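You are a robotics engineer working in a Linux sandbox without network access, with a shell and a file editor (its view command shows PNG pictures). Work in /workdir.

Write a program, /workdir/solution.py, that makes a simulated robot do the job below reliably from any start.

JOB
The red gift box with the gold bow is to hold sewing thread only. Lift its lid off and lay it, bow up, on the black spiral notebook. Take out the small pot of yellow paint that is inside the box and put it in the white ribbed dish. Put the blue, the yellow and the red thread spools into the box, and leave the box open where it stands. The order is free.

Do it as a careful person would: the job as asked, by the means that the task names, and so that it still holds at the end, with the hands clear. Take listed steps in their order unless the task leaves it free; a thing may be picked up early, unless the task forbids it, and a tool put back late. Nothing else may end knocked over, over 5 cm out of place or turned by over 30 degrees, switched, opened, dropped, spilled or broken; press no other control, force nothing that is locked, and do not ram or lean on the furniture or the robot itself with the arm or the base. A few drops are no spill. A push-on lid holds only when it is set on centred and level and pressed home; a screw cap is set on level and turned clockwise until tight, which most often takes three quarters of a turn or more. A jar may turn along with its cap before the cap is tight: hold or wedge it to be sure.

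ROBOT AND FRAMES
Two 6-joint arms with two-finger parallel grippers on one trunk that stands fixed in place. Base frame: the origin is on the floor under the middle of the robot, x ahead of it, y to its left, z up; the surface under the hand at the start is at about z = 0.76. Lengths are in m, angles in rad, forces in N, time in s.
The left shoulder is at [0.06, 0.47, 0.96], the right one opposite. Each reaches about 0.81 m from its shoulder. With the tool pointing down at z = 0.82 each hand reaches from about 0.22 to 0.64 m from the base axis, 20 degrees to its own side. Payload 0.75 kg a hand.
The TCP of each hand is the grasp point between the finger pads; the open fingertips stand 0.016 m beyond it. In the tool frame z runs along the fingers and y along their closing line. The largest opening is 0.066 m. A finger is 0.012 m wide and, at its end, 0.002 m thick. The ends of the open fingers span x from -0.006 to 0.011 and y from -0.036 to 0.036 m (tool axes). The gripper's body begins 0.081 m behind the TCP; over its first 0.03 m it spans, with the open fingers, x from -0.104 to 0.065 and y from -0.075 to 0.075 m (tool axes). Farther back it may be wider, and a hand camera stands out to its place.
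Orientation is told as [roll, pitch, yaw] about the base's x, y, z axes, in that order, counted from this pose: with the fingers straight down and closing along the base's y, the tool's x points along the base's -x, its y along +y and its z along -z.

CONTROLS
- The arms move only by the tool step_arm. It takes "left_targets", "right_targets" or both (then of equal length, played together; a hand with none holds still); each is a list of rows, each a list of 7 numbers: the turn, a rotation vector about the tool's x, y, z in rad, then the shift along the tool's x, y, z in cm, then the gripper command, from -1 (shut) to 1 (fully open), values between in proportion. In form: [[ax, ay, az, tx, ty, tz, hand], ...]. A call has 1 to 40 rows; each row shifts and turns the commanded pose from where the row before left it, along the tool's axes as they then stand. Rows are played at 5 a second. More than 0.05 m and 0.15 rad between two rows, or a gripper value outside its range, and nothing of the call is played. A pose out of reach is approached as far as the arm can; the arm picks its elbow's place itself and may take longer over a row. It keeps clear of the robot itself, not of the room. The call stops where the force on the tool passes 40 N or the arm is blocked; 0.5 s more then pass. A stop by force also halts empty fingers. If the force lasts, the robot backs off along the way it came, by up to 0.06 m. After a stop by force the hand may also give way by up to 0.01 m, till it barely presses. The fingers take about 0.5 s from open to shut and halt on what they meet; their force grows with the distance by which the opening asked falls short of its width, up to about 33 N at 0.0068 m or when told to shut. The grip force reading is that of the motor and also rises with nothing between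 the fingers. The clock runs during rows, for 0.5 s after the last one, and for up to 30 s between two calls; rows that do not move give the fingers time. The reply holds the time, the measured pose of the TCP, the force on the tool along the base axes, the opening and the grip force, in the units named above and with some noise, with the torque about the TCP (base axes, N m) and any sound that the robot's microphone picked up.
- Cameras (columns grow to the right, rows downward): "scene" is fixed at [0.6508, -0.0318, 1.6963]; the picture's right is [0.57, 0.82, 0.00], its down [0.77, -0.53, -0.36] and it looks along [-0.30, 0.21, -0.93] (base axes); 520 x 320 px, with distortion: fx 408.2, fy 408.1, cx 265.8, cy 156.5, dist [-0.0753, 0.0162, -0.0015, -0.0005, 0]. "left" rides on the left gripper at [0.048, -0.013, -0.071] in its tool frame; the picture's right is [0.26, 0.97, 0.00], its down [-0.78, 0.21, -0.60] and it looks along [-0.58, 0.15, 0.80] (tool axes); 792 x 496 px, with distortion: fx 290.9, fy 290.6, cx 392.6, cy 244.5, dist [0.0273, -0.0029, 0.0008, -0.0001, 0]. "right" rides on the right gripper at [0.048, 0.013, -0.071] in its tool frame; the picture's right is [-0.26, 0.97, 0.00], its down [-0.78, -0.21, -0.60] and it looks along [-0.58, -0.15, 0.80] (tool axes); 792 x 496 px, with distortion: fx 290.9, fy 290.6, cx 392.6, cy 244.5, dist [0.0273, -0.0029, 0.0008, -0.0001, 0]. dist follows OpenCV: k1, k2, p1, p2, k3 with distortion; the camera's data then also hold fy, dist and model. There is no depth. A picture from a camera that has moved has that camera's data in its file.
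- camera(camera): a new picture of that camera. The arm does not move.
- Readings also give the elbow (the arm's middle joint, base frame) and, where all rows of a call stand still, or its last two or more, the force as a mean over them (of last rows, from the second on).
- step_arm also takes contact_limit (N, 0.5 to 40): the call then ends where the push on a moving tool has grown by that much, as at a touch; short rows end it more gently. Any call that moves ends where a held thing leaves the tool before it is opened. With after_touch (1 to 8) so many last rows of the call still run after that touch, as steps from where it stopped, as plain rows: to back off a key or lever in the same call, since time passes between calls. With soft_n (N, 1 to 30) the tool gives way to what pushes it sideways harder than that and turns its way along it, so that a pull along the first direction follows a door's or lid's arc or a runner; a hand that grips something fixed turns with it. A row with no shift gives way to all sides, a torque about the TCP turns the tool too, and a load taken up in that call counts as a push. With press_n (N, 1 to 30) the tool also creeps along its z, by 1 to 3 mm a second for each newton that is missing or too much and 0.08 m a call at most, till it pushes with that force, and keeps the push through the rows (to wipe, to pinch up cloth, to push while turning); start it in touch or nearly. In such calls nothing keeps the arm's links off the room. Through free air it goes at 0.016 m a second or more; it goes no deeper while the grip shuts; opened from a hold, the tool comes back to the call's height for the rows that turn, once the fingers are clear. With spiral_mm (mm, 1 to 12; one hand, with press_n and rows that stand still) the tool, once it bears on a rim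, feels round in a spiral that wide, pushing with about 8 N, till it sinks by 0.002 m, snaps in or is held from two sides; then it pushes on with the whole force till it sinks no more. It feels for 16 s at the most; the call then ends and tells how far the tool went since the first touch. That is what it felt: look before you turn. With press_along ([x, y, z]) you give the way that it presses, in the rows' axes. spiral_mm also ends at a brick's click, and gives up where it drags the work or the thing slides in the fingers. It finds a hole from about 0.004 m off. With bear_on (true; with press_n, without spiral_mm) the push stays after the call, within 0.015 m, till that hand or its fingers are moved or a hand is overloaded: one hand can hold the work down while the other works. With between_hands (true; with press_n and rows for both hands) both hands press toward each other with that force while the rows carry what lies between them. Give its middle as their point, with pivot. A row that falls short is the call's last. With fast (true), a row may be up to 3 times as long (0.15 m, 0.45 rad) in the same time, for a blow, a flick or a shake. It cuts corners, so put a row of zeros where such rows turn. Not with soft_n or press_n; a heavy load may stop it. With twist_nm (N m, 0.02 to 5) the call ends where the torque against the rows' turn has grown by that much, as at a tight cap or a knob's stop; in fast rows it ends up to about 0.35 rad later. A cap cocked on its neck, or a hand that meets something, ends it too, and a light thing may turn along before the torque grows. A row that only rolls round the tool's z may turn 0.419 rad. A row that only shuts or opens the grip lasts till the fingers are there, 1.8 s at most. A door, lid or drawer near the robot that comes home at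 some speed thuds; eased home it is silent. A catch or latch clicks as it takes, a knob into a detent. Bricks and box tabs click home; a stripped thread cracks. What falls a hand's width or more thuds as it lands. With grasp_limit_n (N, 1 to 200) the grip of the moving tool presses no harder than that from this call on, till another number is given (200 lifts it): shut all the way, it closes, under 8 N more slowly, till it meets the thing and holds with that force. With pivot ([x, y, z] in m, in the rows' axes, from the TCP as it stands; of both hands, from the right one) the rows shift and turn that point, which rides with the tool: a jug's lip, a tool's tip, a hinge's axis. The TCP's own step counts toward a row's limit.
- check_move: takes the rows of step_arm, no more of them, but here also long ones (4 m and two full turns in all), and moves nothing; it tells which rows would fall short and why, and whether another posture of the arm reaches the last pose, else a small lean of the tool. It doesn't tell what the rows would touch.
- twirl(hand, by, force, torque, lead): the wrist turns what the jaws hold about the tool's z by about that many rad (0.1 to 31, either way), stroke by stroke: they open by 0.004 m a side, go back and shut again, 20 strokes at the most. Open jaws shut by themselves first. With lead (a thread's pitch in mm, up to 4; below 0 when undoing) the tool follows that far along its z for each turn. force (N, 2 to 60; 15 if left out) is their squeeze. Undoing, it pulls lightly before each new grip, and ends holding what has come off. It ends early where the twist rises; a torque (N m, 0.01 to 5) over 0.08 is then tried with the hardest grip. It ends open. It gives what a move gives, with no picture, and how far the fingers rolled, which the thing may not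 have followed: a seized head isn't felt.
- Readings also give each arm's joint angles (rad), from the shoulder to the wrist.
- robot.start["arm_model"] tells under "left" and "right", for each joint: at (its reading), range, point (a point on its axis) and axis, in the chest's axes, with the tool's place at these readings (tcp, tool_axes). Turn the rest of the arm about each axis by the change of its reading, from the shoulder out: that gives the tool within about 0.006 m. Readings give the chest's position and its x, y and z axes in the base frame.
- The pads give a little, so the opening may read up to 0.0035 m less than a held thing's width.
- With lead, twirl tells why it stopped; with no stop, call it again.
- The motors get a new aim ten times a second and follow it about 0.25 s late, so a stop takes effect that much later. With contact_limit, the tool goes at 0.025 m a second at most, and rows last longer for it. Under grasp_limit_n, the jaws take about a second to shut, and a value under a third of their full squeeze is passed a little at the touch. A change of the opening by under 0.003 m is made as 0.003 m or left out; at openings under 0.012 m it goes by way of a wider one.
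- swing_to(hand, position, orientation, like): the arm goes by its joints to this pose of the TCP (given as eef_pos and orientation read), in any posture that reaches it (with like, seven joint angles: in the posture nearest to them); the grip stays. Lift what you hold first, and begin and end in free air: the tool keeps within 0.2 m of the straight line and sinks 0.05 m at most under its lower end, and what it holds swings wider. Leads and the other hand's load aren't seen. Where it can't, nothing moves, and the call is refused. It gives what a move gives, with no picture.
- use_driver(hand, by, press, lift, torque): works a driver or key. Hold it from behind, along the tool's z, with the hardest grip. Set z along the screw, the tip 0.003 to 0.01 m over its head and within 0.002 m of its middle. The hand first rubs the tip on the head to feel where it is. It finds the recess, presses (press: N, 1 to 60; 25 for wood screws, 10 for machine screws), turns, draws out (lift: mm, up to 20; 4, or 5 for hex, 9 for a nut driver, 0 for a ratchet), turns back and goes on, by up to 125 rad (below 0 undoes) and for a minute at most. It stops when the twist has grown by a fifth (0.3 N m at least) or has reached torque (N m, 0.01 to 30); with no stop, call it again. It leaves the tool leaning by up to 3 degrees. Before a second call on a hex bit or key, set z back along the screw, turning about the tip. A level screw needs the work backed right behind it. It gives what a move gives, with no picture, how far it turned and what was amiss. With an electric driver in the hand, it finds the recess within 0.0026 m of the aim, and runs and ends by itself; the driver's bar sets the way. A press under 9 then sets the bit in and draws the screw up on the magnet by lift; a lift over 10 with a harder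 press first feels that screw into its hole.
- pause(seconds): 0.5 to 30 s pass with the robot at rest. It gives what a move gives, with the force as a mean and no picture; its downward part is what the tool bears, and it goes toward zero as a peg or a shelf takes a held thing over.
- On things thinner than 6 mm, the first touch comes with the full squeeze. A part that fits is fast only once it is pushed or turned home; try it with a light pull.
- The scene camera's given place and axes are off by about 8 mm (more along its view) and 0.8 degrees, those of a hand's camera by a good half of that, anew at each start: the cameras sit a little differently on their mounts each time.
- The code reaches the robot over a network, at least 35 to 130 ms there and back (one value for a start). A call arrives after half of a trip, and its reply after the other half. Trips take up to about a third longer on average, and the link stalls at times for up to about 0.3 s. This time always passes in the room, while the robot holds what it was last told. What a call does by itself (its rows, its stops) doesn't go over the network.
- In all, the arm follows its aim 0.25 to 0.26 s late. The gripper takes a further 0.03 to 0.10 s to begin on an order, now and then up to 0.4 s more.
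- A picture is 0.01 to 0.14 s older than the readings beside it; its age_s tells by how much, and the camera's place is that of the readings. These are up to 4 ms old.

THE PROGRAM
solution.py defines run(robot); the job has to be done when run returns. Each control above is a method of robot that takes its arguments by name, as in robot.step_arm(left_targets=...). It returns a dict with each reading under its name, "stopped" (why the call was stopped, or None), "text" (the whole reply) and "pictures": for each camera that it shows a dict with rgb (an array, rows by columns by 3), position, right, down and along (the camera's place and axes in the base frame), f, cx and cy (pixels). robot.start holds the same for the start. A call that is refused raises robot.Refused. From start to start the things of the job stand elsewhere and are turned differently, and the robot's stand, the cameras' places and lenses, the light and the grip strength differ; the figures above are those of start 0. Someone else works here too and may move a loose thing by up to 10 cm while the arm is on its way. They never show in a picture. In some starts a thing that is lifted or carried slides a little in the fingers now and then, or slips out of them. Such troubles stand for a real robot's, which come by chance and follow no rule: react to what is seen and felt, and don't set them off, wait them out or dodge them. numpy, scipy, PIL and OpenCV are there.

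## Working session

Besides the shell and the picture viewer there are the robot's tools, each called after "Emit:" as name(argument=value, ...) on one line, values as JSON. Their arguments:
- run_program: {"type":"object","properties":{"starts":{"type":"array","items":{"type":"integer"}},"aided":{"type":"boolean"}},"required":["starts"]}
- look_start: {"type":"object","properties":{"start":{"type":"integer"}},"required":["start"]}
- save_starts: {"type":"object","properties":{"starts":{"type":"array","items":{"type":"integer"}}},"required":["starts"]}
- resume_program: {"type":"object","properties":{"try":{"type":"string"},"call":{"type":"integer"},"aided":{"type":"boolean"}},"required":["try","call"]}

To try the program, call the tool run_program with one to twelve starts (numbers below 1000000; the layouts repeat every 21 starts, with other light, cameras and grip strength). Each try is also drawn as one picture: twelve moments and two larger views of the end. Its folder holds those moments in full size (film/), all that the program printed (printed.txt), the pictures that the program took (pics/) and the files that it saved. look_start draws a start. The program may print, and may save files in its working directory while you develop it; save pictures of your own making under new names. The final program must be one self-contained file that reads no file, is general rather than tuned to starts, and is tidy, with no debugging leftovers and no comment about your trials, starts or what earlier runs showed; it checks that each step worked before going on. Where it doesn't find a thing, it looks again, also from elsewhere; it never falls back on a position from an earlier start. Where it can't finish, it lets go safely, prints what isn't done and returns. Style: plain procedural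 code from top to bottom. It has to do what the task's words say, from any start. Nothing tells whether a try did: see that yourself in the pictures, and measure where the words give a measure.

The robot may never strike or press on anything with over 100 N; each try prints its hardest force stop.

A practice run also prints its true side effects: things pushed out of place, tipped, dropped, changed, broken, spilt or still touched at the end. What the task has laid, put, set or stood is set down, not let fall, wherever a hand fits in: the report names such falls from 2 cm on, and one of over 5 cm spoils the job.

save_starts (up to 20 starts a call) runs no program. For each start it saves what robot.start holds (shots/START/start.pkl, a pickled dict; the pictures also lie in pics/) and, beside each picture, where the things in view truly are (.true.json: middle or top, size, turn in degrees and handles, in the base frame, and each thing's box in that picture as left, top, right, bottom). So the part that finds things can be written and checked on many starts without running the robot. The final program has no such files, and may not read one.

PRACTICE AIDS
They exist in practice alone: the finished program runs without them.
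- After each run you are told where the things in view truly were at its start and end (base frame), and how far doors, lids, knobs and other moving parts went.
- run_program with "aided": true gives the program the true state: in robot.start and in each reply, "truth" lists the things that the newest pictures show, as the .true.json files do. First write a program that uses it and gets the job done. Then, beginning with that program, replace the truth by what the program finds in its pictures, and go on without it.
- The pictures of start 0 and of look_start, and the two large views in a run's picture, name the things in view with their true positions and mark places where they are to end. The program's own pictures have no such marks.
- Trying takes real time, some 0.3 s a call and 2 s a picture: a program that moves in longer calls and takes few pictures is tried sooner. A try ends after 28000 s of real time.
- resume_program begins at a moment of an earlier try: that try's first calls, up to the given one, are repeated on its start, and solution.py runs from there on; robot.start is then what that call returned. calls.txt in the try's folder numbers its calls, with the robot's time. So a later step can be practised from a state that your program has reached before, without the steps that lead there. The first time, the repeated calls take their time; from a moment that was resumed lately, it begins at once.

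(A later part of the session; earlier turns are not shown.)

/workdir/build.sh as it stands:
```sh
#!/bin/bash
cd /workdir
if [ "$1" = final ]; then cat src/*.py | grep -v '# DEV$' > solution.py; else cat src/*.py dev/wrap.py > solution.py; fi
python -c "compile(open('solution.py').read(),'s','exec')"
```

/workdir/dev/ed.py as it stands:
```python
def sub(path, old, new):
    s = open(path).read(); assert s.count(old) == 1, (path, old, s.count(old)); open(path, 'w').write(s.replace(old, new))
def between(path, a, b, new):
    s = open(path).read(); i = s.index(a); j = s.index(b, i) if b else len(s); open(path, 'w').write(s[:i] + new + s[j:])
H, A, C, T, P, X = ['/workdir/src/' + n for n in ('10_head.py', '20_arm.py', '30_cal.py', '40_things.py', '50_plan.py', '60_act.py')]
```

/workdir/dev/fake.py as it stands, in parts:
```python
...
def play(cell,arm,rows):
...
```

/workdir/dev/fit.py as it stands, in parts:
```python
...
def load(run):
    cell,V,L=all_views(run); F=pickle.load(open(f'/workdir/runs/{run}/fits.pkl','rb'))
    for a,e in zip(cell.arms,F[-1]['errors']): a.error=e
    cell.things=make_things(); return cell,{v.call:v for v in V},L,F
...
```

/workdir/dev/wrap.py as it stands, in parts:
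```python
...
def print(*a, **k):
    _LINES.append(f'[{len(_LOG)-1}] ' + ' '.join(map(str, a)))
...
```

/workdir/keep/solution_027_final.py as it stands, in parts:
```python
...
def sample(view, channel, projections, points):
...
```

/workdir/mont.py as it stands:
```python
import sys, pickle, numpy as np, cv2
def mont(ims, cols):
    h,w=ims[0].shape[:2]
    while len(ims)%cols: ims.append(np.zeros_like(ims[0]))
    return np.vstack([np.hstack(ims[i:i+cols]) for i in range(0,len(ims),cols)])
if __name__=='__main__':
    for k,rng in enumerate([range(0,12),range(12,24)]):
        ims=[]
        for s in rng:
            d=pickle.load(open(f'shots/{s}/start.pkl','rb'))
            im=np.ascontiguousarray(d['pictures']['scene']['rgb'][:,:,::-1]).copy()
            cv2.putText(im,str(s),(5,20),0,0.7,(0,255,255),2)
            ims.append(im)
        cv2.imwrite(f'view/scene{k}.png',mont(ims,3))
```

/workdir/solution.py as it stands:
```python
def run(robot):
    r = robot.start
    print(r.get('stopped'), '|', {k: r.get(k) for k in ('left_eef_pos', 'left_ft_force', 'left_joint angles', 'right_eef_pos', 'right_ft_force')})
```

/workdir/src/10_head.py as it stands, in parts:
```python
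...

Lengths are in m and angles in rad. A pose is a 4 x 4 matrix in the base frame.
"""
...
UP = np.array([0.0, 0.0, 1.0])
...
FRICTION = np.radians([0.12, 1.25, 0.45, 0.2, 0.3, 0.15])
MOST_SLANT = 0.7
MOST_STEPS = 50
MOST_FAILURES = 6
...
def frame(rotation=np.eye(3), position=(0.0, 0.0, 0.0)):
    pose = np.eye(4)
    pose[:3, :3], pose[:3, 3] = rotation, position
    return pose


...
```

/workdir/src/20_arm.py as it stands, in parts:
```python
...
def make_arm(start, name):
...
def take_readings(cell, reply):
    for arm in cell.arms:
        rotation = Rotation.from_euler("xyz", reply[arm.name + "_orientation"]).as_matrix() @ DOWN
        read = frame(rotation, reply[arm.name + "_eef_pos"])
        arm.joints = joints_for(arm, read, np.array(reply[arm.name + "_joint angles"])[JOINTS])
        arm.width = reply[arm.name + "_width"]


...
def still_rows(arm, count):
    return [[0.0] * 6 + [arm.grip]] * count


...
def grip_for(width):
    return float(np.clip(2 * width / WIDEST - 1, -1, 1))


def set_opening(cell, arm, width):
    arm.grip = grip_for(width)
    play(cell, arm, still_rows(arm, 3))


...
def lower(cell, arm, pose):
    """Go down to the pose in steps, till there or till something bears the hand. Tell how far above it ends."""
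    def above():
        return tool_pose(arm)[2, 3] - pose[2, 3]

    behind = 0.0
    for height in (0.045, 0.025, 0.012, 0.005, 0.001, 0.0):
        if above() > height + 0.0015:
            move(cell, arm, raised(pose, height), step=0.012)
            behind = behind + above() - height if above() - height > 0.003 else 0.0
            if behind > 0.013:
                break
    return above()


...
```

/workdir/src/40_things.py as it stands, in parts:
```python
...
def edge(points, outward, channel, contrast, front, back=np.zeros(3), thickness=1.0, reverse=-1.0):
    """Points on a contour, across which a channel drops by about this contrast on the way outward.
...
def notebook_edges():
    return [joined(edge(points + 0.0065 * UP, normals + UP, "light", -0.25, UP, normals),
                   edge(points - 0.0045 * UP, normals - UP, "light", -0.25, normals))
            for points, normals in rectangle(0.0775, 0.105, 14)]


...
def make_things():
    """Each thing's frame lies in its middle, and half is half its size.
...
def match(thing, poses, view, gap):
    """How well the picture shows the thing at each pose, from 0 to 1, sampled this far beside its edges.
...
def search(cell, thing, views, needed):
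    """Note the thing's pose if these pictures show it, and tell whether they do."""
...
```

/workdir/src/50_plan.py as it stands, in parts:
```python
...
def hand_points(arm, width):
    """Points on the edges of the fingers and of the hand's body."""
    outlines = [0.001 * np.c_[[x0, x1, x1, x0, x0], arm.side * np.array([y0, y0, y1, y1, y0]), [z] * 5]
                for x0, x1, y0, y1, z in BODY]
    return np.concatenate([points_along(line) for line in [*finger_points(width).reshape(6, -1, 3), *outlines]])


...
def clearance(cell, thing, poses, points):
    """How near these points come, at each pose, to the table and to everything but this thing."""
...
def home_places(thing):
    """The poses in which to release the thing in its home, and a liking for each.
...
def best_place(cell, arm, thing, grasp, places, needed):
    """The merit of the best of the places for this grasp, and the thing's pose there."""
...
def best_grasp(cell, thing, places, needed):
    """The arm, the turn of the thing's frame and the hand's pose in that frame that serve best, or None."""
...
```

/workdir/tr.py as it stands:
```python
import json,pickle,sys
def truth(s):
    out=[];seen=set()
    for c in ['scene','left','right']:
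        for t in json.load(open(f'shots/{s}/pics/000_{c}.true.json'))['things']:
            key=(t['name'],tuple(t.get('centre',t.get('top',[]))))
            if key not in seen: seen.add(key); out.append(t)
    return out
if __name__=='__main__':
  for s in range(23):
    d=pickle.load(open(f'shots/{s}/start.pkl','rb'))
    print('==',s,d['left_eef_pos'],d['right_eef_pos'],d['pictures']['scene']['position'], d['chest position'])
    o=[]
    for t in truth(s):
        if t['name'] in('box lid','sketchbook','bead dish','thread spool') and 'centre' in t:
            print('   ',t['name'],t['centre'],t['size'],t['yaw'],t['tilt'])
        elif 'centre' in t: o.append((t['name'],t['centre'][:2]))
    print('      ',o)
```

Emit:
resume_program(try="028_start663368", call=82, aided=false)

```text
start 663368: the program ran to its end; ended at 159 s after 0 calls; force stops 1, the hardest at 40 N; side effects: none; picture: runs/035_start663368/film.png
truly, at the start (base frame, m): box lid middle [0.5, 0.1, 0.857], turned -90.0 degrees; sketchbook middle [0.417, 0.348, 0.766], turned -175.0 degrees; bead dish top [0.561, -0.024, 0.768], turned -177.0 degrees; thread spool middle [0.427, -0.181, 0.781], turned 119.0 degrees; thread spool middle [0.419, -0.121, 0.781], turned 66.0 degrees; thread spool middle [0.286, 0.084, 0.781], turned -6.0 degrees; spare gift box middle [0.5, 0.1, 0.808], turned -90.0 degrees; moss bag middle [0.339, -0.25, 0.77]; bead dish middle [0.561, -0.024, 0.783], turned -177.0 degrees; silicone finger cap middle [0.548, 0.407, 0.767], turned 161.0 degrees; display base middle [0.55, -0.135, 0.766], turned -90.0 degrees
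truly, at the end (base frame, m): box lid middle [0.417, 0.35, 0.799], turned 5.0 degrees; sketchbook middle [0.417, 0.348, 0.766], turned -175.0 degrees; bead dish top [0.561, -0.024, 0.768], turned -177.0 degrees; thread spool middle [0.427, -0.181, 0.781], turned 119.0 degrees; thread spool middle [0.419, -0.121, 0.781], turned 66.0 degrees; thread spool middle [0.286, 0.084, 0.781], turned -6.0 degrees; spare gift box middle [0.499, 0.1, 0.808], turned -90.0 degrees; bead dish middle [0.561, -0.024, 0.783], turned -177.0 degrees; display base middle [0.55, -0.135, 0.766], turned -90.0 degrees; moss bag middle [0.339, -0.25, 0.77]; silicone finger cap middle [0.548, 0.407, 0.767], turned 161.0 degrees; silicone finger cap middle [0.6, 0.423, 0.767], turned -137.0 degrees; glue trimming middle [0.806, 0.251, 0.761], its own corners [[0.764, 0.249, 0.761], [0.763, 0.245, 0.761], [0.845, 0.253, 0.761], [0.835, 0.259, 0.761]], 100% lying open; yarn hair strip middle [0.753, 0.336, 0.761], its own corners [[0.742, 0.392, 0.761], [0.72, 0.307, 0.761], [0.785, 0.31, 0.761], [0.79, 0.367, 0.761]], 100% lying open; doll head middle [0.852, 0.2, 0.86], turned to 0.0 degrees (shut 0.0, open 90.0); baby doll middle [0.85, 0.2, 0.795], turned -90.0 degrees
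truly, parts that move: doll head turns from 0 (shut) to 90 (open) degrees: 0 at the start, 0 to 0 on the way, 0 at the end; glue gun trigger turns from 0 (shut) to 17 (open) degrees: -0 at the start, -0 to -0 on the way, -0 at the end; loaded glue stick slides from 0 (shut) to 110 (open) mm: 0 at the start, 0 to 0 on the way, 0 at the end; glue gun stand turns from 70 (shut) to 0 (open) degrees: 0 at the start, 0 to 0 on the way, 0 at the end
None | {'left_eef_pos': [0.4989, 0.0988, 0.8544], 'left_ft_force': [4.6, -3.8, 5.4], 'left_joint angles': [0.689, 0.869, 0.0, 0.887, 0.038, 1.326, -0.052], 'right_eef_pos': [0.2564, -0.4014, 1.0338], 'right_ft_force': [0.5, 0.5, -0.6]}
```

Emit:
resume_program(try="028_start663368", call=35, aided=false)

```text
start 663368: the program ran to its end; ended at 92 s after 0 calls; force stops 0; side effects: none; picture: runs/036_start663368/film.png
truly, at the start (base frame, m): box lid middle [0.5, 0.1, 0.857], turned -90.0 degrees; sketchbook middle [0.417, 0.348, 0.766], turned -175.0 degrees; bead dish top [0.561, -0.024, 0.768], turned -177.0 degrees; thread spool middle [0.427, -0.181, 0.781], turned 119.0 degrees; thread spool middle [0.419, -0.121, 0.781], turned 66.0 degrees; thread spool middle [0.286, 0.084, 0.781], turned -6.0 degrees; spare gift box middle [0.5, 0.1, 0.808], turned -90.0 degrees; moss bag middle [0.339, -0.25, 0.77]; bead dish middle [0.561, -0.024, 0.783], turned -177.0 degrees; silicone finger cap middle [0.548, 0.407, 0.767], turned 161.0 degrees; display base middle [0.55, -0.135, 0.766], turned -90.0 degrees
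truly, at the end (base frame, m): box lid middle [0.5, 0.1, 0.857], turned -90.0 degrees; sketchbook middle [0.417, 0.348, 0.766], turned -175.0 degrees; bead dish top [0.561, -0.024, 0.768], turned -177.0 degrees; thread spool middle [0.427, -0.181, 0.781], turned 119.0 degrees; thread spool middle [0.419, -0.121, 0.781], turned 66.0 degrees; thread spool middle [0.286, 0.084, 0.781], turned -6.0 degrees; spare gift box middle [0.5, 0.1, 0.808], turned -90.0 degrees; bead dish middle [0.561, -0.024, 0.783], turned -177.0 degrees; display base middle [0.55, -0.135, 0.766], turned -90.0 degrees; moss bag middle [0.339, -0.25, 0.77]; silicone finger cap middle [0.548, 0.407, 0.767], turned 161.0 degrees; doll head middle [0.852, 0.2, 0.86], turned to 0.0 degrees (shut 0.0, open 90.0); silicone finger cap middle [0.6, 0.423, 0.767], turned -137.0 degrees; glue trimming middle [0.806, 0.251, 0.761], its own corners [[0.764, 0.249, 0.761], [0.763, 0.245, 0.761], [0.845, 0.253, 0.761], [0.835, 0.259, 0.761]], 100% lying open; yarn hair strip middle [0.753, 0.336, 0.761], its own corners [[0.742, 0.392, 0.761], [0.72, 0.307, 0.761], [0.785, 0.31, 0.761], [0.79, 0.367, 0.761]], 100% lying open; baby doll middle [0.85, 0.2, 0.795], turned -90.0 degrees
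truly, parts that move: doll head turns from 0 (shut) to 90 (open) degrees: 0 at the start, 0 to 0 on the way, 0 at the end; glue gun trigger turns from 0 (shut) to 17 (open) degrees: -0 at the start, -0 to -0 on the way, -0 at the end
None | {'left_eef_pos': [0.4983, 0.0986, 0.9227], 'left_ft_force': [-19.8, 14.5, -3.2], 'left_joint angles': [0.632, 0.764, 0.0, 0.869, 0.211, 1.396, -0.918], 'right_eef_pos': [0.2566, -0.4012, 1.0332], 'right_ft_force': [2.4, 1.1, -0.7]}
```

```bash
cd /workdir && python - <<'E'
import pickle,numpy as np
for r in ('028_start663368','029_start663368'):
    L=[l.split() for l in open(f'/workdir/runs/{r}/calls.txt')]
    t=[float(l[1]) for l in L]
    print(r); print(' '.join(f"{k+1}:{'cam' if L[k][3]=='camera' else round(t[k]-t[k-1],1)}" for k in range(51,77)))
L=pickle.load(open('/workdir/runs/029_start663368/log.pkl','rb'))
for k in range(53,64):
    n,a,d=L[k]; print(k,len(a['left_targets']),d['left_eef_pos'],d['left_width'],d['left_ft_force'])
E
grep "^\[5[2-9]\]\|^\[6[0-3]\]" runs/029_start663368/notes.txt | cut -c1-130
```

```text
028_start663368
52:cam 53:1.0 54:2.0 55:1.2 56:1.1 57:1.0 58:1.0 59:0.9 60:0.8 61:1.2 62:0.9 63:1.4 64:1.6 65:4.2 66:cam 67:3.3 68:cam 69:3.3 70:cam 71:5.8 72:cam 73:3.0 74:cam 75:3.1 76:cam 77:5.4
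029_start663368
52:cam 53:1.1 54:1.9 55:1.2 56:1.2 57:0.9 58:1.0 59:1.0 60:1.3 61:1.2 62:1.2 63:1.3 64:1.6 65:4.0 66:cam 67:3.2 68:cam 69:3.3 70:cam 71:5.9 72:cam 73:3.1 74:cam 75:3.1 76:cam 77:5.2
53 2 [0.416, 0.3475, 0.9347] 0.0148 [-12.9, 3.0, -3.4]
54 7 [0.4179, 0.3504, 0.8641] 0.0148 [2.1, -1.6, 6.7]
55 3 [0.4174, 0.3491, 0.8428] 0.0148 [3.1, -0.6, 5.3]
56 3 [0.418, 0.3495, 0.8288] 0.0148 [2.9, 0.9, 5.5]
57 2 [0.4184, 0.3494, 0.8249] 0.0148 [2.0, -0.2, 11.2]
58 2 [0.4204, 0.3489, 0.8245] 0.0148 [-0.5, -2.2, 23.0]
59 2 [0.4205, 0.3488, 0.8243] 0.0148 [-1.7, 0.8, 30.3]
60 3 [0.4186, 0.3491, 0.818] 0.0392 [-2.9, 0.4, 16.3]
61 3 [0.4167, 0.3494, 0.8243] 0.0398 [-1.2, -0.3, -8.9]
62 3 [0.4186, 0.3487, 0.8397] 0.0398 [-0.9, 1.0, -9.7]
63 4 [0.4185, 0.3481, 0.8573] 0.0398 [-1.2, -0.1, -9.7]
[52]  . load lid [-2.   1.5  5. ] [ 0. -0.  0.] sure 0.35 -> 0.43 w 0.0148
[52]  . goal lid [ 0.  0. 21.] room 14.5 reach 0.347 heading 6
[59]  . at place [ 2.6 -0.8  6.5] [-0.1 -1.   0. ] True
```

Emit:
resume_program(try="028_start663368", call=60, aided=false)

```text
start 663368: the program ran to its end; ended at 120 s after 0 calls; force stops 1, the hardest at 40 N; side effects: spare box lid is still touched; picture: runs/037_start663368/film.png
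truly, at the start (base frame, m): box lid middle [0.5, 0.1, 0.857], turned -90.0 degrees; sketchbook middle [0.417, 0.348, 0.766], turned -175.0 degrees; bead dish top [0.561, -0.024, 0.768], turned -177.0 degrees; thread spool middle [0.427, -0.181, 0.781], turned 119.0 degrees; thread spool middle [0.419, -0.121, 0.781], turned 66.0 degrees; thread spool middle [0.286, 0.084, 0.781], turned -6.0 degrees; spare gift box middle [0.5, 0.1, 0.808], turned -90.0 degrees; moss bag middle [0.339, -0.25, 0.77]; bead dish middle [0.561, -0.024, 0.783], turned -177.0 degrees; silicone finger cap middle [0.548, 0.407, 0.767], turned 161.0 degrees; display base middle [0.55, -0.135, 0.766], turned -90.0 degrees
truly, at the end (base frame, m): box lid middle [0.415, 0.348, 0.799], turned 5.0 degrees; sketchbook middle [0.417, 0.348, 0.766], turned -175.0 degrees; yellow paint pot middle [0.499, 0.1, 0.785], turned -90.0 degrees; bead dish top [0.561, -0.024, 0.768], turned -177.0 degrees; thread spool middle [0.427, -0.181, 0.781], turned 119.0 degrees; spare box top [0.499, 0.1, 0.764], turned -90.0 degrees; thread spool middle [0.419, -0.121, 0.781], turned 66.0 degrees; thread spool middle [0.286, 0.084, 0.781], turned -6.0 degrees; silicone finger cap middle [0.548, 0.407, 0.767], turned 161.0 degrees; silicone finger cap middle [0.6, 0.423, 0.767], turned -137.0 degrees; yellow paint pot lid middle [0.499, 0.1, 0.805], turned -90.0 degrees; spare gift box middle [0.499, 0.1, 0.808], turned -90.0 degrees; silicone finger cap middle [0.63, 0.501, 0.767], turned -161.0 degrees; moss bag middle [0.339, -0.25, 0.77]; glue gun trigger middle [0.663, 0.549, 0.777], turned to -0.0 degrees (shut 0.0, open 17.0); yarn hair strip middle [0.753, 0.336, 0.761], its own corners [[0.742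, 0.392, 0.761], [0.72, 0.307, 0.761], [0.785, 0.31, 0.761], [0.79, 0.367, 0.761]], 100% lying open
truly, parts that move: doll head turns from 0 (shut) to 90 (open) degrees: 0 at the start, 0 to 0 on the way, 0 at the end; glue gun trigger turns from 0 (shut) to 17 (open) degrees: -0 at the start, -0 to -0 on the way, -0 at the end; loaded glue stick slides from 0 (shut) to 110 (open) mm: 0 at the start, 0 to 0 on the way, 0 at the end; glue gun stand turns from 70 (shut) to 0 (open) degrees: 0 at the start, 0 to 0 on the way, 0 at the end
stopped in row 1 (left hand): the force on the tool passed its limit at 40 N (the readings are from after the stop); the commanded pose is now the measured one | {'left_eef_pos': [0.4171, 0.3488, 0.8191], 'left_ft_force': [0.8, 1.4, 1.0], 'left_joint angles': [0.368, 0.257, 0.0, 2.14, -0.147, 0.55, 0.66], 'right_eef_pos': [0.2564, -0.4012, 1.0334], 'right_ft_force': [1.0, 0.5, 0.8]}
```

```bash
cd /workdir && cat > dev/press.py <<'E'
import glob,re,os,pickle,sys,numpy as np,collections
os.chdir('/workdir')
rows=collections.defaultdict(list)
for d in sorted(sum((glob.glob(p) for p in sys.argv[1:]),[])):
    if not os.path.exists(d+'/notes.txt'): continue
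    L=pickle.load(open(d+'/log.pkl','rb')); name=None
    for l in open(d+'/notes.txt'):
        m=re.search(r'plan (.*?) (left|right) ',l)
        if m: name,side=m[1].split()[-1],m[2]
        m=re.match(r'\[(\d+)\]  \. at place \[(.*?)\] \[.*?\] (\w+)',l)
        if m:
            k=int(m[1]); z=float(m[2].split()[2]); f=L[k][2][side+'_ft_force'][2]
            rows[name,m[3]].append((f,z,d[5:],k))
for key,v in rows.items():
    f=np.array([x[0] for x in v]); z=np.array([x[1] for x in v])
    print(key,len(v),'force pct 10/50/90/max',np.percentile(f,[10,50,90,100]).round(1),'left mm',np.percentile(z,[10,50,90,100]).round(1),[(x[2],x[3],x[0],x[1]) for x in sorted(v)[::-1][:3]])
E
python dev/press.py "runs/02[3-69]_*"
```

```text
('lid', 'True') 33 force pct 10/50/90/max [12.1 16.1 22.2 30.3] left mm [2.2 3.7 5.4 9.4] [('029_start663368', 59, 30.3, 6.5), ('025_start229', 60, 24.6, 7.0), ('024_start212', 60, 24.4, 4.6)]
('pot', 'False') 29 force pct 10/50/90/max [ 3.1  6.2 10.3 15.4] left mm [0.7 1.5 2.9 4.8] [('024_start210', 109, 15.4, 4.8), ('025_start226', 110, 13.9, 2.8), ('025_start223', 111, 12.2, 3.3)]
('pot', 'True') 31 force pct 10/50/90/max [2.8 5.  7.5 9.9] left mm [-0.9  1.3  2.7  3.7] [('026_start233', 146, 9.9, 2.7), ('025_start228', 158, 8.6, 1.3), ('023_start127', 156, 7.7, 2.3)]
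('spool', 'False') 35 force pct 10/50/90/max [ 3.7  6.   9.  12.1] left mm [0.2 1.1 2.2 3.3] [('024_start219', 329, 12.1, 2.8), ('025_start230', 201, 10.3, 1.5), ('025_start230', 288, 10.2, 1.6)]
('spool', 'True') 92 force pct 10/50/90/max [ 3.1  6.   8.5 10.2] left mm [-0.1  0.9  1.9  3.4] [('024_start218', 205, 10.2, 1.1), ('025_start228', 249, 10.2, -0.1), ('024_start219', 287, 9.7, 2.2)]
```

```bash
cd /workdir && cp keep/solution_027_final.py solution.py && python - <<'E'
import glob,re,os,pickle,numpy as np
nb=[];nb3=[];lid=[];free=[];left=[]
for d in sorted(glob.glob('runs/02[3-69]_*')):
    if not os.path.exists(d+'/notes.txt'): continue
    t=open(d+'/notes.txt').read(); L=pickle.load(open(d+'/log.pkl','rb'))
    m=re.findall(r'search notebook (\d) (\d+) \[(.*?)\]',t); z=[float(x[2].split()[2]) for x in m]
    nb.append(z[0]); nb3.append(z[1])
    m=re.findall(r'search lid 1 3 \[(.*?)\]',t)
    if m: lid.append(float(m[0].split()[2]))
    m=re.search(r'at place \[(.*?)\]',t); left.append(float(m[1].split()[2]))
    # z force in free descents: the calls well before an "at grasp"/"at place" note
    for m in re.finditer(r'\[(\d+)\]  \. at (grasp|place)',t):
        k=int(m[1]); zs=[]
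        side='left' if 'left_targets' in L[k][1] else 'right'
        zend=L[k][2][side+'_eef_pos'][2]
        for j in range(k-1,k-9,-1):
            if L[j][0]!='step_arm' or side+'_targets' not in L[j][1]: continue
            if 0.003<L[j][2][side+'_eef_pos'][2]-zend<0.05: free.append((L[j][2][side+'_ft_force'][2],d[5:],j))
p=lambda v:np.percentile(v,[0,10,50,90,100]).round(4)
print('notebook overview',p(nb),'close',p(nb3),'lid on it',p(lid)); print('left',p(left),'corr',np.corrcoef(nb,left)[0,1])
print('left if the notebook is taken at table height',p(np.array(left)-1000*(0.7665-np.array(nb))))
f=np.array([x[0] for x in free]); print(len(f),np.percentile(f,[1,50,90,99,100]),sorted(free)[-4:])
E
```

```text
notebook overview [0.7626 0.763  0.7639 0.7646 0.7657] close [0.7622 0.7635 0.7643 0.7653 0.7722] lid on it [0.7849 0.786  0.7866 0.7872 0.7881]
left [1.4  2.72 3.7  5.38 9.4 ] corr -0.159717004653497
left if the notebook is taken at table height [-0.6   0.1   1.2   3.26  7.4 ]
2362 [-4.239  4.7    6.     7.     9.1  ] [(7.5, '024_start218', 42), (7.6, '023_start127', 55), (7.8, '023_start127', 54), (9.1, '026_start237', 58)]
```

```bash
cd /workdir && python - <<'E'
import sys; sys.path.insert(0,'dev')
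from ed import *
sub(H,'MOST_SLANT = 0.7\n','FIRM_TOUCH = 13.0\nMOST_SLANT = 0.7\n')
sub(H,'Lengths are in m and angles in rad.','Lengths are in m, angles in rad and forces in N.')
sub(A,'''        arm.width = reply[arm.name + "_width"]
''','''        arm.width, arm.borne = reply[arm.name + "_width"], reply[arm.name + "_ft_force"][2]
''')
sub(A,'''    arm.grip = grip_for(width)
    play(cell, arm, still_rows(arm, 3))
''','''    """Open or shut the fingers. A stop halts them and eases the arm, so they are then told once more."""
    arm.grip = grip_for(width)
    if play(cell, arm, still_rows(arm, 3)):
        arm.slack = np.zeros(6)
        play(cell, arm, still_rows(arm, 3))
''')
sub(A,'''            if behind > 0.013:
''','''            if behind > (0.0 if arm.borne > FIRM_TOUCH else 0.013):
''')
sub(T,'edge(points + 0.0065 * UP, normals + UP, "light", -0.25, UP, normals)','edge(points + 0.0045 * UP, normals + UP, "light", -0.25, UP, normals)')
sub(T,'edge(points - 0.0045 * UP, normals - UP, "light", -0.25, normals)','edge(points - 0.0065 * UP, normals - UP, "light", -0.25, normals)')
E
sed -n 1,45p dev/fake.py | cut -c1-220; ls shots | head -30 | tr '\n' ' '
```

```text
"""offline logic test with perfect eyes and a kinematic world: fake.py "seeds" drops shifts blind [v]"""
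import sys,time,traceback; sys.path.insert(0,'/workdir/dev')
import lib
from lib import *
from tr import truth
os.chdir('/workdir'); cv2.setNumThreads(1)
START=pickle.load(open('runs/013_start13/log.pkl','rb'))[0][2]
lib.FRICTION=np.zeros(6); lib._FITS=[]; lib._CELL=[lib.SimpleNamespace(arms=[])]
DROP,SHIFT,BLIND=map(float,sys.argv[2:5]); VERB=len(sys.argv)>5
W=SimpleNamespace()
def say(*a):
    s=' '.join(map(str,a))
    if VERB: print(s)
    if not s.startswith(' . ') or s.startswith(' . plan'): W.lines.append(s.replace(' . plan ','>').split(' tilt')[0])
lib.print=say
def inside(t,h): return np.abs((np.linalg.inv(h.pose)@t.pose)[:2,3]).max()<h.half[0]-0.01
def settle(t,fell):
    th=W.things
    if fell and t.is_round:
        R=np.eye(3) if W.rng.random()<0.4 else turn(W.rng.uniform(0,7)*UP)@turn([0,np.pi/2,0])
        for k in range(300):
            t.pose=frame(R,t.pose[:3,3]+np.r_[W.rng.normal(0,0.01,2),0]); settle(t,False)
            if room_at(W,t,apply(t.pose,hull_points(t,(-0.8,0,0.8)))).min()>-0.0005: break
        return
    if fell: 
        t.pose=frame(turn(yaw_of(t.pose)*UP),t.pose[:3,3])
    floor=TABLE+(0.004 if t.is_round and inside(t,th['box']) else 0.008 if t.is_round and inside(t,th['dish']) else 0.013 if inside(t,th['notebook']) else 0)
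    if t.name=='lid' and np.linalg.norm((t.pose-th['box'].pose)[:2,3])<0.13: floor=TABLE+0.097
    z=floor+(t.half[2] if is_upright(t.pose) else t.half[0])
    if not fell and abs(t.pose[2,3]-z)>0.006 and W.releasing: say('RELEASED %s at %.0f mm tilt %.0f'%(t.name,1000*(t.pose[2,3]-z),np.degrees(tilt_of(t.pose))))
    t.pose=at_height(t.pose,z)
def play(cell,arm,rows):
    W.calls+=1; pose=tool_pose(arm)
    if W.rng.random()<SHIFT/400:
        t=list(W.things.values())[W.rng.integers(8)]; box=W.things['box']
        riders=[o for o in W.things.values() if o is not t and o.home and not t.home and inside(o,t)]
        far=all(np.linalg.norm((tool_pose(a)-t.pose)[:3,3])>0.2 for a in cell.arms)
        if far and not W.held and not (t.home and inside(t,t.home)) and not (t.home and inside(t,box)):
            old=t.pose; by=W.rng.uniform(0.02,0.1)*circle(1,W.rng.uniform(0,7))[0]; t.pose=shifted(old,by)
            for o in riders: o.known=False
            ok=room_at(W,t,apply(t.pose,hull_points(t,(-0.8,0,0.8)))).min()>0.005 and 0.25<t.pose[0,3]<0.58
            for o in riders: o.known=True; o.pose=shifted(o.pose,by*ok)
            if ok: say('SHIFT',t.name,np.round(by[:2],2))
            else: t.pose=old
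    for k,r in enumerate(rows):
0 1 10 11 12 13 14 15 16 17 18 19 2 20 21 22 23 24 25 26 27 28 29 3 30 31 32 33 34 35 
```

```bash
cd /workdir && cat > dev/t40.py <<'E'
import sys; sys.path.insert(0,'/workdir/dev')
import lib
from lib import *
os.chdir('/workdir')
START=pickle.load(open('runs/013_start13/log.pkl','rb'))[0][2]
for box,dish in [((0.5,0.1),(0.55,-0.04)),((0.5,0.15),(0.55,0.01)),((0.55,0.1),(0.6,-0.04)),((0.55,0.15),(0.6,0.01)),((0.5,0.1),(0.528,-0.025)),((0.5,0.1),(0.561,-0.024)),((0.5,0.1),(0.42,-0.053))]:
    cell=SimpleNamespace(arms=[make_arm(START,n) for n in ('left','right')],things=make_things()); th=cell.things
    for n,p in (('box',box),('dish',dish),('pot',(0.3,-0.02))):
        th[n].pose=frame(position=[*p,TABLE+th[n].half[2]]); th[n].known=True
    pot=th['pot']; out=[]
    for hold in (0.005,0.009,0.0125,0.016):
        pot.holds=(hold,)
        plan=best_grasp(cell,pot,home_places(pot),-0.002)
        if not plan: out.append('   -   '); continue
        arm,turned,grasp=plan
        merit,goal=best_place(cell,arm,pot,grasp,home_places(pot),-0.002)
        room=clearance(cell,pot,(goal@grasp)[None],hand_points(arm,pot.openings[1]))[0]
        out.append('%s tilt %2.0f room %4.1f merit %5.1f dz %.0f'%(arm.name[0],np.degrees(np.arcsin(-grasp[2,0])),1000*room,1000*merit,1000*(goal[2,3]-0.7905)))
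    print(dish,' | '.join(out))
E
OMP_NUM_THREADS=1 python dev/t40.py
```

```text
(0.55, -0.04) r tilt 24 room  2.4 merit  -2.1 dz 3 | r tilt 24 room  2.4 merit   0.9 dz 0 | r tilt 24 room  3.5 merit   2.1 dz 0 | r tilt 24 room  5.8 merit   4.7 dz 0
(0.55, 0.01) l tilt 27 room  2.1 merit  -4.9 dz 3 | l tilt 30 room  1.0 merit  -1.2 dz 0 | l tilt 30 room  3.0 merit  -0.4 dz 0 | l tilt 33 room  5.1 merit   2.8 dz 0
(0.6, -0.04) r tilt 36 room  1.9 merit  -6.5 dz 6 | r tilt 33 room  1.6 merit  -2.7 dz 0 | r tilt 36 room  2.0 merit  -0.4 dz 0 | r tilt 36 room  4.5 merit   2.4 dz 0
(0.6, 0.01) r tilt 48 room  1.7 merit -10.7 dz 9 | r tilt 45 room  1.2 merit  -6.4 dz 3 | r tilt 45 room  1.7 merit  -2.8 dz 0 | r tilt 48 room  2.6 merit  -0.6 dz 0
(0.528, -0.025) r tilt 24 room  2.4 merit  -2.1 dz 3 | r tilt 24 room  2.4 merit   0.9 dz 0 | r tilt 21 room  4.1 merit   2.1 dz 0 | r tilt 24 room  5.8 merit   4.7 dz 0
(0.561, -0.024) r tilt 30 room  1.4 merit  -3.7 dz 3 | r tilt 30 room  2.2 merit   0.2 dz 0 | r tilt 30 room  3.0 merit   1.1 dz 0 | r tilt 30 room  5.7 merit   4.2 dz 0
(0.42, -0.053) r tilt -0 room  2.8 merit   3.0 dz 0 | r tilt -0 room  3.8 merit   4.1 dz 0 | r tilt -0 room  5.8 merit   6.3 dz 0 | r tilt -0 room  6.1 merit   6.6 dz 0
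```

```bash
cd /workdir && grep -n "arm.width\b.*=" dev/fake.py | head -3 | cut -c1-160; ./build.sh && (OMP_NUM_THREADS=1 timeout 200 python dev/fake.py "range(2)" 1.5 5 0.03 | tail -4 | cut -c1-160); ./build.sh
```

```text
50:            arm.width=0.0; pad=apply(now,PAD[None])
52:                if t.home and distance(t,pad.astype(np.float32))[0]<-0.003: W.held=held=(arm,t,np.linalg.inv(now)@t.pose); arm.width=t.width
54:            arm.width=(r[6]+1)*WIDEST/2
0 31s 359 OK SHIFT yellow [ 0.01 -0.02] | DROP blue [0.42 0.08 0.78]  | !the left arm stopped: the held thing left the tool. | !the red is not where it was. | D
1 26s 345 OK DROP red [ 0.32 -0.04  0.78]  | !the left arm stopped: the held thing left the tool.
```

Emit:
run_program(starts=[663368,229,212,214], aided=true)

```text
start 663368: the program ran to its end; ended at 602 s after 405 calls; force stops 0; side effects: none; picture: runs/038_start663368/film.png
truly, at the start (base frame, m): box lid middle [0.5, 0.1, 0.857], turned -90.0 degrees; sketchbook middle [0.417, 0.348, 0.766], turned -175.0 degrees; bead dish top [0.561, -0.024, 0.768], turned -177.0 degrees; thread spool middle [0.427, -0.181, 0.781], turned 119.0 degrees; thread spool middle [0.419, -0.121, 0.781], turned 66.0 degrees; thread spool middle [0.286, 0.084, 0.781], turned -6.0 degrees; spare gift box middle [0.5, 0.1, 0.808], turned -90.0 degrees; moss bag middle [0.339, -0.25, 0.77]; bead dish middle [0.561, -0.024, 0.783], turned -177.0 degrees; silicone finger cap middle [0.548, 0.407, 0.767], turned 161.0 degrees; display base middle [0.55, -0.135, 0.766], turned -90.0 degrees
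truly, at the end (base frame, m): box lid middle [0.415, 0.35, 0.799], turned 6.0 degrees; sketchbook middle [0.417, 0.348, 0.766], turned -175.0 degrees; yellow paint pot middle [0.558, -0.024, 0.789], turned -120.0 degrees; bead dish top [0.561, -0.024, 0.768], turned -177.0 degrees; thread spool middle [0.497, 0.104, 0.785], turned 149.0 degrees; spare box top [0.499, 0.101, 0.764], turned -92.0 degrees; thread spool middle [0.532, 0.1, 0.785], turned 124.0 degrees; thread spool middle [0.499, 0.068, 0.785], turned -37.0 degrees; moss bag middle [0.339, -0.25, 0.77]; silicone finger cap middle [0.548, 0.407, 0.767], turned 161.0 degrees; silicone finger cap middle [0.6, 0.423, 0.767], turned -137.0 degrees; paint rag middle [0.608, -0.367, 0.761], its own corners [[0.498, -0.274, 0.761], [0.513, -0.471, 0.761], [0.711, -0.457, 0.761], [0.696, -0.26, 0.761]], 100% lying open; spare gift box middle [0.499, 0.101, 0.808], turned -92.0 degrees
truly, parts that move: doll head turns from 0 (shut) to 90 (open) degrees: 0 at the start, 0 to 0 on the way, 0 at the end; doll right arm turns from 0 (shut) to 60 (open) degrees: -0 at the start, -0 to -0 on the way, -0 at the end; glue gun trigger turns from 0 (shut) to 17 (open) degrees: -0 at the start, -0 to -0 on the way, -0 at the end; glue gun switch slides from 0 (shut) to 8 (open) mm: 8 at the start, 8 to 8 on the way, 8 at the end; loaded glue stick slides from 0 (shut) to 110 (open) mm: 0 at the start, 0 to 0 on the way, 0 at the end; glue gun stand turns from 70 (shut) to 0 (open) degrees: 0 at the start, 0 to 0 on the way, 0 at the end

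start 229: the program ran to its end; ended at 501 s after 317 calls; force stops 0; side effects: none; picture: runs/038_start229/film.png
truly, at the start (base frame, m): box lid middle [0.5, 0.1, 0.857], turned -90.0 degrees; sketchbook middle [0.473, 0.282, 0.766], turned -88.0 degrees; bead dish top [0.42, -0.053, 0.768], turned -86.0 degrees; thread spool middle [0.393, 0.089, 0.781], turned -80.0 degrees; thread spool middle [0.342, -0.168, 0.781], turned 86.0 degrees; thread spool middle [0.292, 0.045, 0.781], turned -60.0 degrees; bead dish middle [0.42, -0.053, 0.783], turned -86.0 degrees; moss bag middle [0.339, -0.25, 0.77]; display base middle [0.55, -0.135, 0.766], turned -90.0 degrees; spare gift box middle [0.5, 0.1, 0.808], turned -90.0 degrees
truly, at the end (base frame, m): box lid middle [0.476, 0.28, 0.799], turned 1.0 degrees; sketchbook middle [0.473, 0.282, 0.766], turned -88.0 degrees; yellow paint pot middle [0.42, -0.055, 0.789], turned -56.0 degrees; bead dish top [0.42, -0.053, 0.768], turned -86.0 degrees; thread spool middle [0.516, 0.098, 0.785], turned -81.0 degrees; spare box top [0.5, 0.098, 0.764], turned -91.0 degrees; thread spool middle [0.474, 0.093, 0.785], turned 161.0 degrees; thread spool middle [0.502, 0.13, 0.785], turned -90.0 degrees; moss bag middle [0.339, -0.25, 0.77]; silicone finger cap middle [0.548, 0.408, 0.767], turned 161.0 degrees; silicone finger cap middle [0.6, 0.423, 0.767], turned -137.0 degrees; yellow paint pot lid middle [0.42, -0.055, 0.809], turned -56.0 degrees; paint rag middle [0.608, -0.367, 0.761], its own corners [[0.498, -0.274, 0.761], [0.513, -0.471, 0.761], [0.711, -0.457, 0.761], [0.696, -0.26, 0.761]], 100% lying open
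truly, parts that move: doll head turns from 0 (shut) to 90 (open) degrees: 0 at the start, 0 to 0 on the way, 0 at the end; doll right arm turns from 0 (shut) to 60 (open) degrees: -0 at the start, -0 to -0 on the way, -0 at the end; loaded glue stick slides from 0 (shut) to 110 (open) mm: 0 at the start, 0 to 0 on the way, 0 at the end; doll left arm turns from 0 (shut) to 60 (open) degrees: -0 at the start, -0 to -0 on the way, -0 at the end; glue gun trigger turns from 0 (shut) to 17 (open) degrees: -0 at the start, -0 to -0 on the way, -0 at the end; glue gun switch slides from 0 (shut) to 8 (open) mm: 8 at the start, 8 to 8 on the way, 8 at the end; glue gun stand turns from 70 (shut) to 0 (open) degrees: 0 at the start, 0 to 0 on the way, 0 at the end

start 212: the program ran to its end; ended at 627 s after 415 calls; force stops 0; side effects: none; picture: runs/038_start212/film.png
truly, at the start (base frame, m): box lid middle [0.5, 0.1, 0.857], turned -90.0 degrees; sketchbook middle [0.364, 0.314, 0.766], turned -10.0 degrees; bead dish top [0.55, -0.04, 0.768], turned -90.0 degrees; thread spool middle [0.456, -0.065, 0.781], turned -104.0 degrees; thread spool middle [0.427, -0.12, 0.781], turned 80.0 degrees; thread spool middle [0.387, -0.059, 0.781], turned 44.0 degrees; moss bag middle [0.339, -0.25, 0.77]; spare gift box middle [0.5, 0.1, 0.808], turned -90.0 degrees; bead dish middle [0.55, -0.04, 0.783], turned -90.0 degrees; display base middle [0.55, -0.135, 0.766], turned -90.0 degrees
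truly, at the end (base frame, m): box lid middle [0.366, 0.312, 0.799], turned -11.0 degrees; sketchbook middle [0.364, 0.314, 0.766], turned -10.0 degrees; yellow paint pot middle [0.551, -0.038, 0.789], turned -170.0 degrees; bead dish top [0.55, -0.04, 0.768], turned -90.0 degrees; thread spool middle [0.504, 0.122, 0.785], turned -142.0 degrees; spare box top [0.501, 0.1, 0.764], turned -91.0 degrees; thread spool middle [0.471, 0.101, 0.785], turned 133.0 degrees; thread spool middle [0.543, 0.092, 0.785], turned 93.0 degrees; moss bag middle [0.339, -0.25, 0.77]; silicone finger cap middle [0.548, 0.407, 0.767], turned 161.0 degrees; silicone finger cap middle [0.6, 0.423, 0.767], turned -137.0 degrees; paint rag middle [0.608, -0.367, 0.761], its own corners [[0.498, -0.274, 0.761], [0.513, -0.471, 0.761], [0.711, -0.457, 0.761], [0.696, -0.26, 0.761]], 100% lying open
truly, parts that move: doll right arm turns from 0 (shut) to 60 (open) degrees: -0 at the start, -0 to -0 on the way, -0 at the end; doll head turns from 0 (shut) to 90 (open) degrees: 0 at the start, 0 to 0 on the way, 0 at the end; glue gun trigger turns from 0 (shut) to 17 (open) degrees: -0 at the start, -0 to -0 on the way, -0 at the end; glue gun switch slides from 0 (shut) to 8 (open) mm: 8 at the start, 8 to 8 on the way, 8 at the end; loaded glue stick slides from 0 (shut) to 110 (open) mm: 0 at the start, 0 to 0 on the way, 0 at the end; glue gun stand turns from 70 (shut) to 0 (open) degrees: 0 at the start, 0 to 0 on the way, 0 at the end; doll right leg turns from 0 (shut) to 80 (open) degrees: 0 at the start, 0 to 0 on the way, 0 at the end

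start 214: the program ran to its end; ended at 589 s after 365 calls; force stops 0; side effects: none; picture: runs/038_start214/film.png
truly, at the start (base frame, m): box lid middle [0.5, 0.1, 0.857], turned -90.0 degrees; sketchbook middle [0.381, 0.264, 0.766], turned -90.0 degrees; bead dish top [0.55, -0.04, 0.768], turned -90.0 degrees; thread spool middle [0.372, 0.055, 0.781], turned -142.0 degrees; thread spool middle [0.363, -0.151, 0.781], turned 92.0 degrees; thread spool middle [0.342, -0.008, 0.781], turned 91.0 degrees; moss bag middle [0.339, -0.25, 0.77]; spare gift box middle [0.5, 0.1, 0.808], turned -90.0 degrees; bead dish middle [0.55, -0.04, 0.783], turned -90.0 degrees; display base middle [0.55, -0.135, 0.766], turned -90.0 degrees; silicone finger cap middle [0.548, 0.407, 0.767], turned 161.0 degrees; silicone finger cap middle [0.6, 0.423, 0.767], turned -137.0 degrees
truly, at the end (base frame, m): box lid middle [0.381, 0.265, 0.799], turned -2.0 degrees; sketchbook middle [0.381, 0.264, 0.766], turned -90.0 degrees; yellow paint pot middle [0.551, -0.042, 0.789], turned -131.0 degrees; bead dish top [0.55, -0.04, 0.768], turned -90.0 degrees; thread spool middle [0.502, 0.109, 0.785], turned 142.0 degrees; spare box top [0.5, 0.1, 0.764], turned -92.0 degrees; thread spool middle [0.541, 0.099, 0.785], turned 166.0 degrees; thread spool middle [0.469, 0.103, 0.785], turned 150.0 degrees; moss bag middle [0.339, -0.25, 0.77]; silicone finger cap middle [0.548, 0.407, 0.767], turned 161.0 degrees; silicone finger cap middle [0.6, 0.423, 0.767], turned -137.0 degrees
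truly, parts that move: doll head turns from 0 (shut) to 90 (open) degrees: 0 at the start, 0 to 0 on the way, 0 at the end; glue gun trigger turns from 0 (shut) to 17 (open) degrees: -0 at the start, -0 to -0 on the way, -0 at the end; glue gun switch slides from 0 (shut) to 8 (open) mm: 8 at the start, 8 to 8 on the way, 8 at the end; glue gun stand turns from 70 (shut) to 0 (open) degrees: 0 at the start, 0 to 0 on the way, 0 at the end
```

```bash
cd /workdir && python dev/press.py "runs/038_*" | cut -c1-200; grep -h "search notebook\|Trouble\|stopped" runs/038_*/notes.txt | cut -c1-90; ./build.sh final; rm -rf keep/src_039; cp -r src keep/src_039; cp solution.py keep/solution_039_final.py; grep -c "DEV\|_FITS\|_CELL" solution.py; awk 'length > 120' solution.py | wc -l; diff keep/solution_027_final.py solution.py; md5sum solution.py; python -c "
import random
random.seed(11)
out=[]
for m in random.sample(range(21),21):
    while True:
        n=random.randrange(20000,999000)
        if n%21==m: out.append(n); break
print(out,[n%21 for n in out])"
```

```text
('lid', 'True') 4 force pct 10/50/90/max [12.2 13.6 16.7 17.8] left mm [1.8 5.4 8.6 9.1] [('038_start229', 59, 17.8, 7.6), ('038_start663368', 58, 14.1, 9.1), ('038_start212', 60, 13.1, 3.2)]
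('pot', 'False') 3 force pct 10/50/90/max [4.8 5.  7.9 8.6] left mm [0.8 1.6 1.7 1.7] [('038_start212', 111, 8.6, 1.6), ('038_start663368', 108, 5.0, 1.7), ('038_start214', 111, 4.8, 0.6)]
('pot', 'True') 4 force pct 10/50/90/max [1.9 4.4 6.4 6.8] left mm [0.8 1.6 2.8 3.1] [('038_start212', 156, 6.8, 3.1), ('038_start214', 156, 5.3, 1.2), ('038_start663368', 152, 3.4, 0.7)]
('spool', 'False') 6 force pct 10/50/90/max [2.5 5.8 7.3 8. ] left mm [0.3 1.  1.4 1.4] [('038_start212', 292, 8.0, 1.3), ('038_start663368', 198, 6.6, 1.1), ('038_start663368', 286, 5.9, 0.8)]
('spool', 'True') 12 force pct 10/50/90/max [ 2.1  8.1 10.1 12.3] left mm [-0.1  1.   2.2  3.7] [('038_start212', 338, 12.3, 3.7), ('038_start229', 287, 10.2, 1.3), ('038_start214', 202, 9.4, 0.8)]
[30]  . search notebook 0 14 [0.372  0.309  0.7665] tilt 0 sure 0.75
[71]  . search notebook 1 3 [0.3716 0.3091 0.7662] tilt 0 sure 0.83
[401]  . search notebook 1 3 [0.3719 0.3092 0.7665] tilt 0 sure 0.83
[30]  . search notebook 0 14 [0.3827 0.2669 0.7658] tilt 0 sure 0.76
[71]  . search notebook 1 3 [0.3825 0.2666 0.7657] tilt 0 sure 0.82
[352]  . search notebook 1 3 [0.3824 0.2662 0.7656] tilt 0 sure 0.80
[30]  . search notebook 0 14 [0.4687 0.2806 0.766 ] tilt 0 sure 0.81
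[70]  . search notebook 1 3 [0.4684 0.2801 0.7671] tilt 0 sure 0.86
[304]  . search notebook 1 3 [0.4683 0.2797 0.7672] tilt 0 sure 0.87
[30]  . search notebook 0 14 [0.4104 0.3511 0.7651] tilt 0 sure 0.78
[69]  . search notebook 1 3 [0.4115 0.3503 0.7653] tilt 0 sure 0.91
[392]  . search notebook 1 3 [0.4116 0.3502 0.7649] tilt 0 sure 0.91
0
0
7c7
< Lengths are in m and angles in rad. A pose is a 4 x 4 matrix in the base frame.
---
> Lengths are in m, angles in rad and forces in N. A pose is a 4 x 4 matrix in the base frame.
30a31
> FIRM_TOUCH = 13.0
187c188
<         arm.width = reply[arm.name + "_width"]
---
>         arm.width, arm.borne = reply[arm.name + "_width"], reply[arm.name + "_ft_force"][2]
296a298
>     """Open or shut the fingers. A stop halts them and eases the arm, so they are then told once more."""
298c300,302
<     play(cell, arm, still_rows(arm, 3))
---
>     if play(cell, arm, still_rows(arm, 3)):
>         arm.slack = np.zeros(6)
>         play(cell, arm, still_rows(arm, 3))
322c326
<             if behind > 0.013:
---
>             if behind > (0.0 if arm.borne > FIRM_TOUCH else 0.013):
524,525c528,529
<     return [joined(edge(points + 0.0065 * UP, normals + UP, "light", -0.25, UP, normals),
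<                    edge(points - 0.0045 * UP, normals - UP, "light", -0.25, normals))
---
>     return [joined(edge(points + 0.0045 * UP, normals + UP, "light", -0.25, UP, normals),
>                    edge(points - 0.0065 * UP, normals - UP, "light", -0.25, normals))
fafbd198b575ee4b8ae40383e8f81568  solution.py
[111377, 35885, 143723, 217536, 36262, 128883, 68861, 744798, 163241, 933415, 417595, 658443, 95758, 563893, 985176, 676129, 494456, 45927, 837107, 679743, 186925] [14, 17, 20, 18, 16, 6, 2, 12, 8, 7, 10, 9, 19, 1, 3, 13, 11, 0, 5, 15, 4]
```

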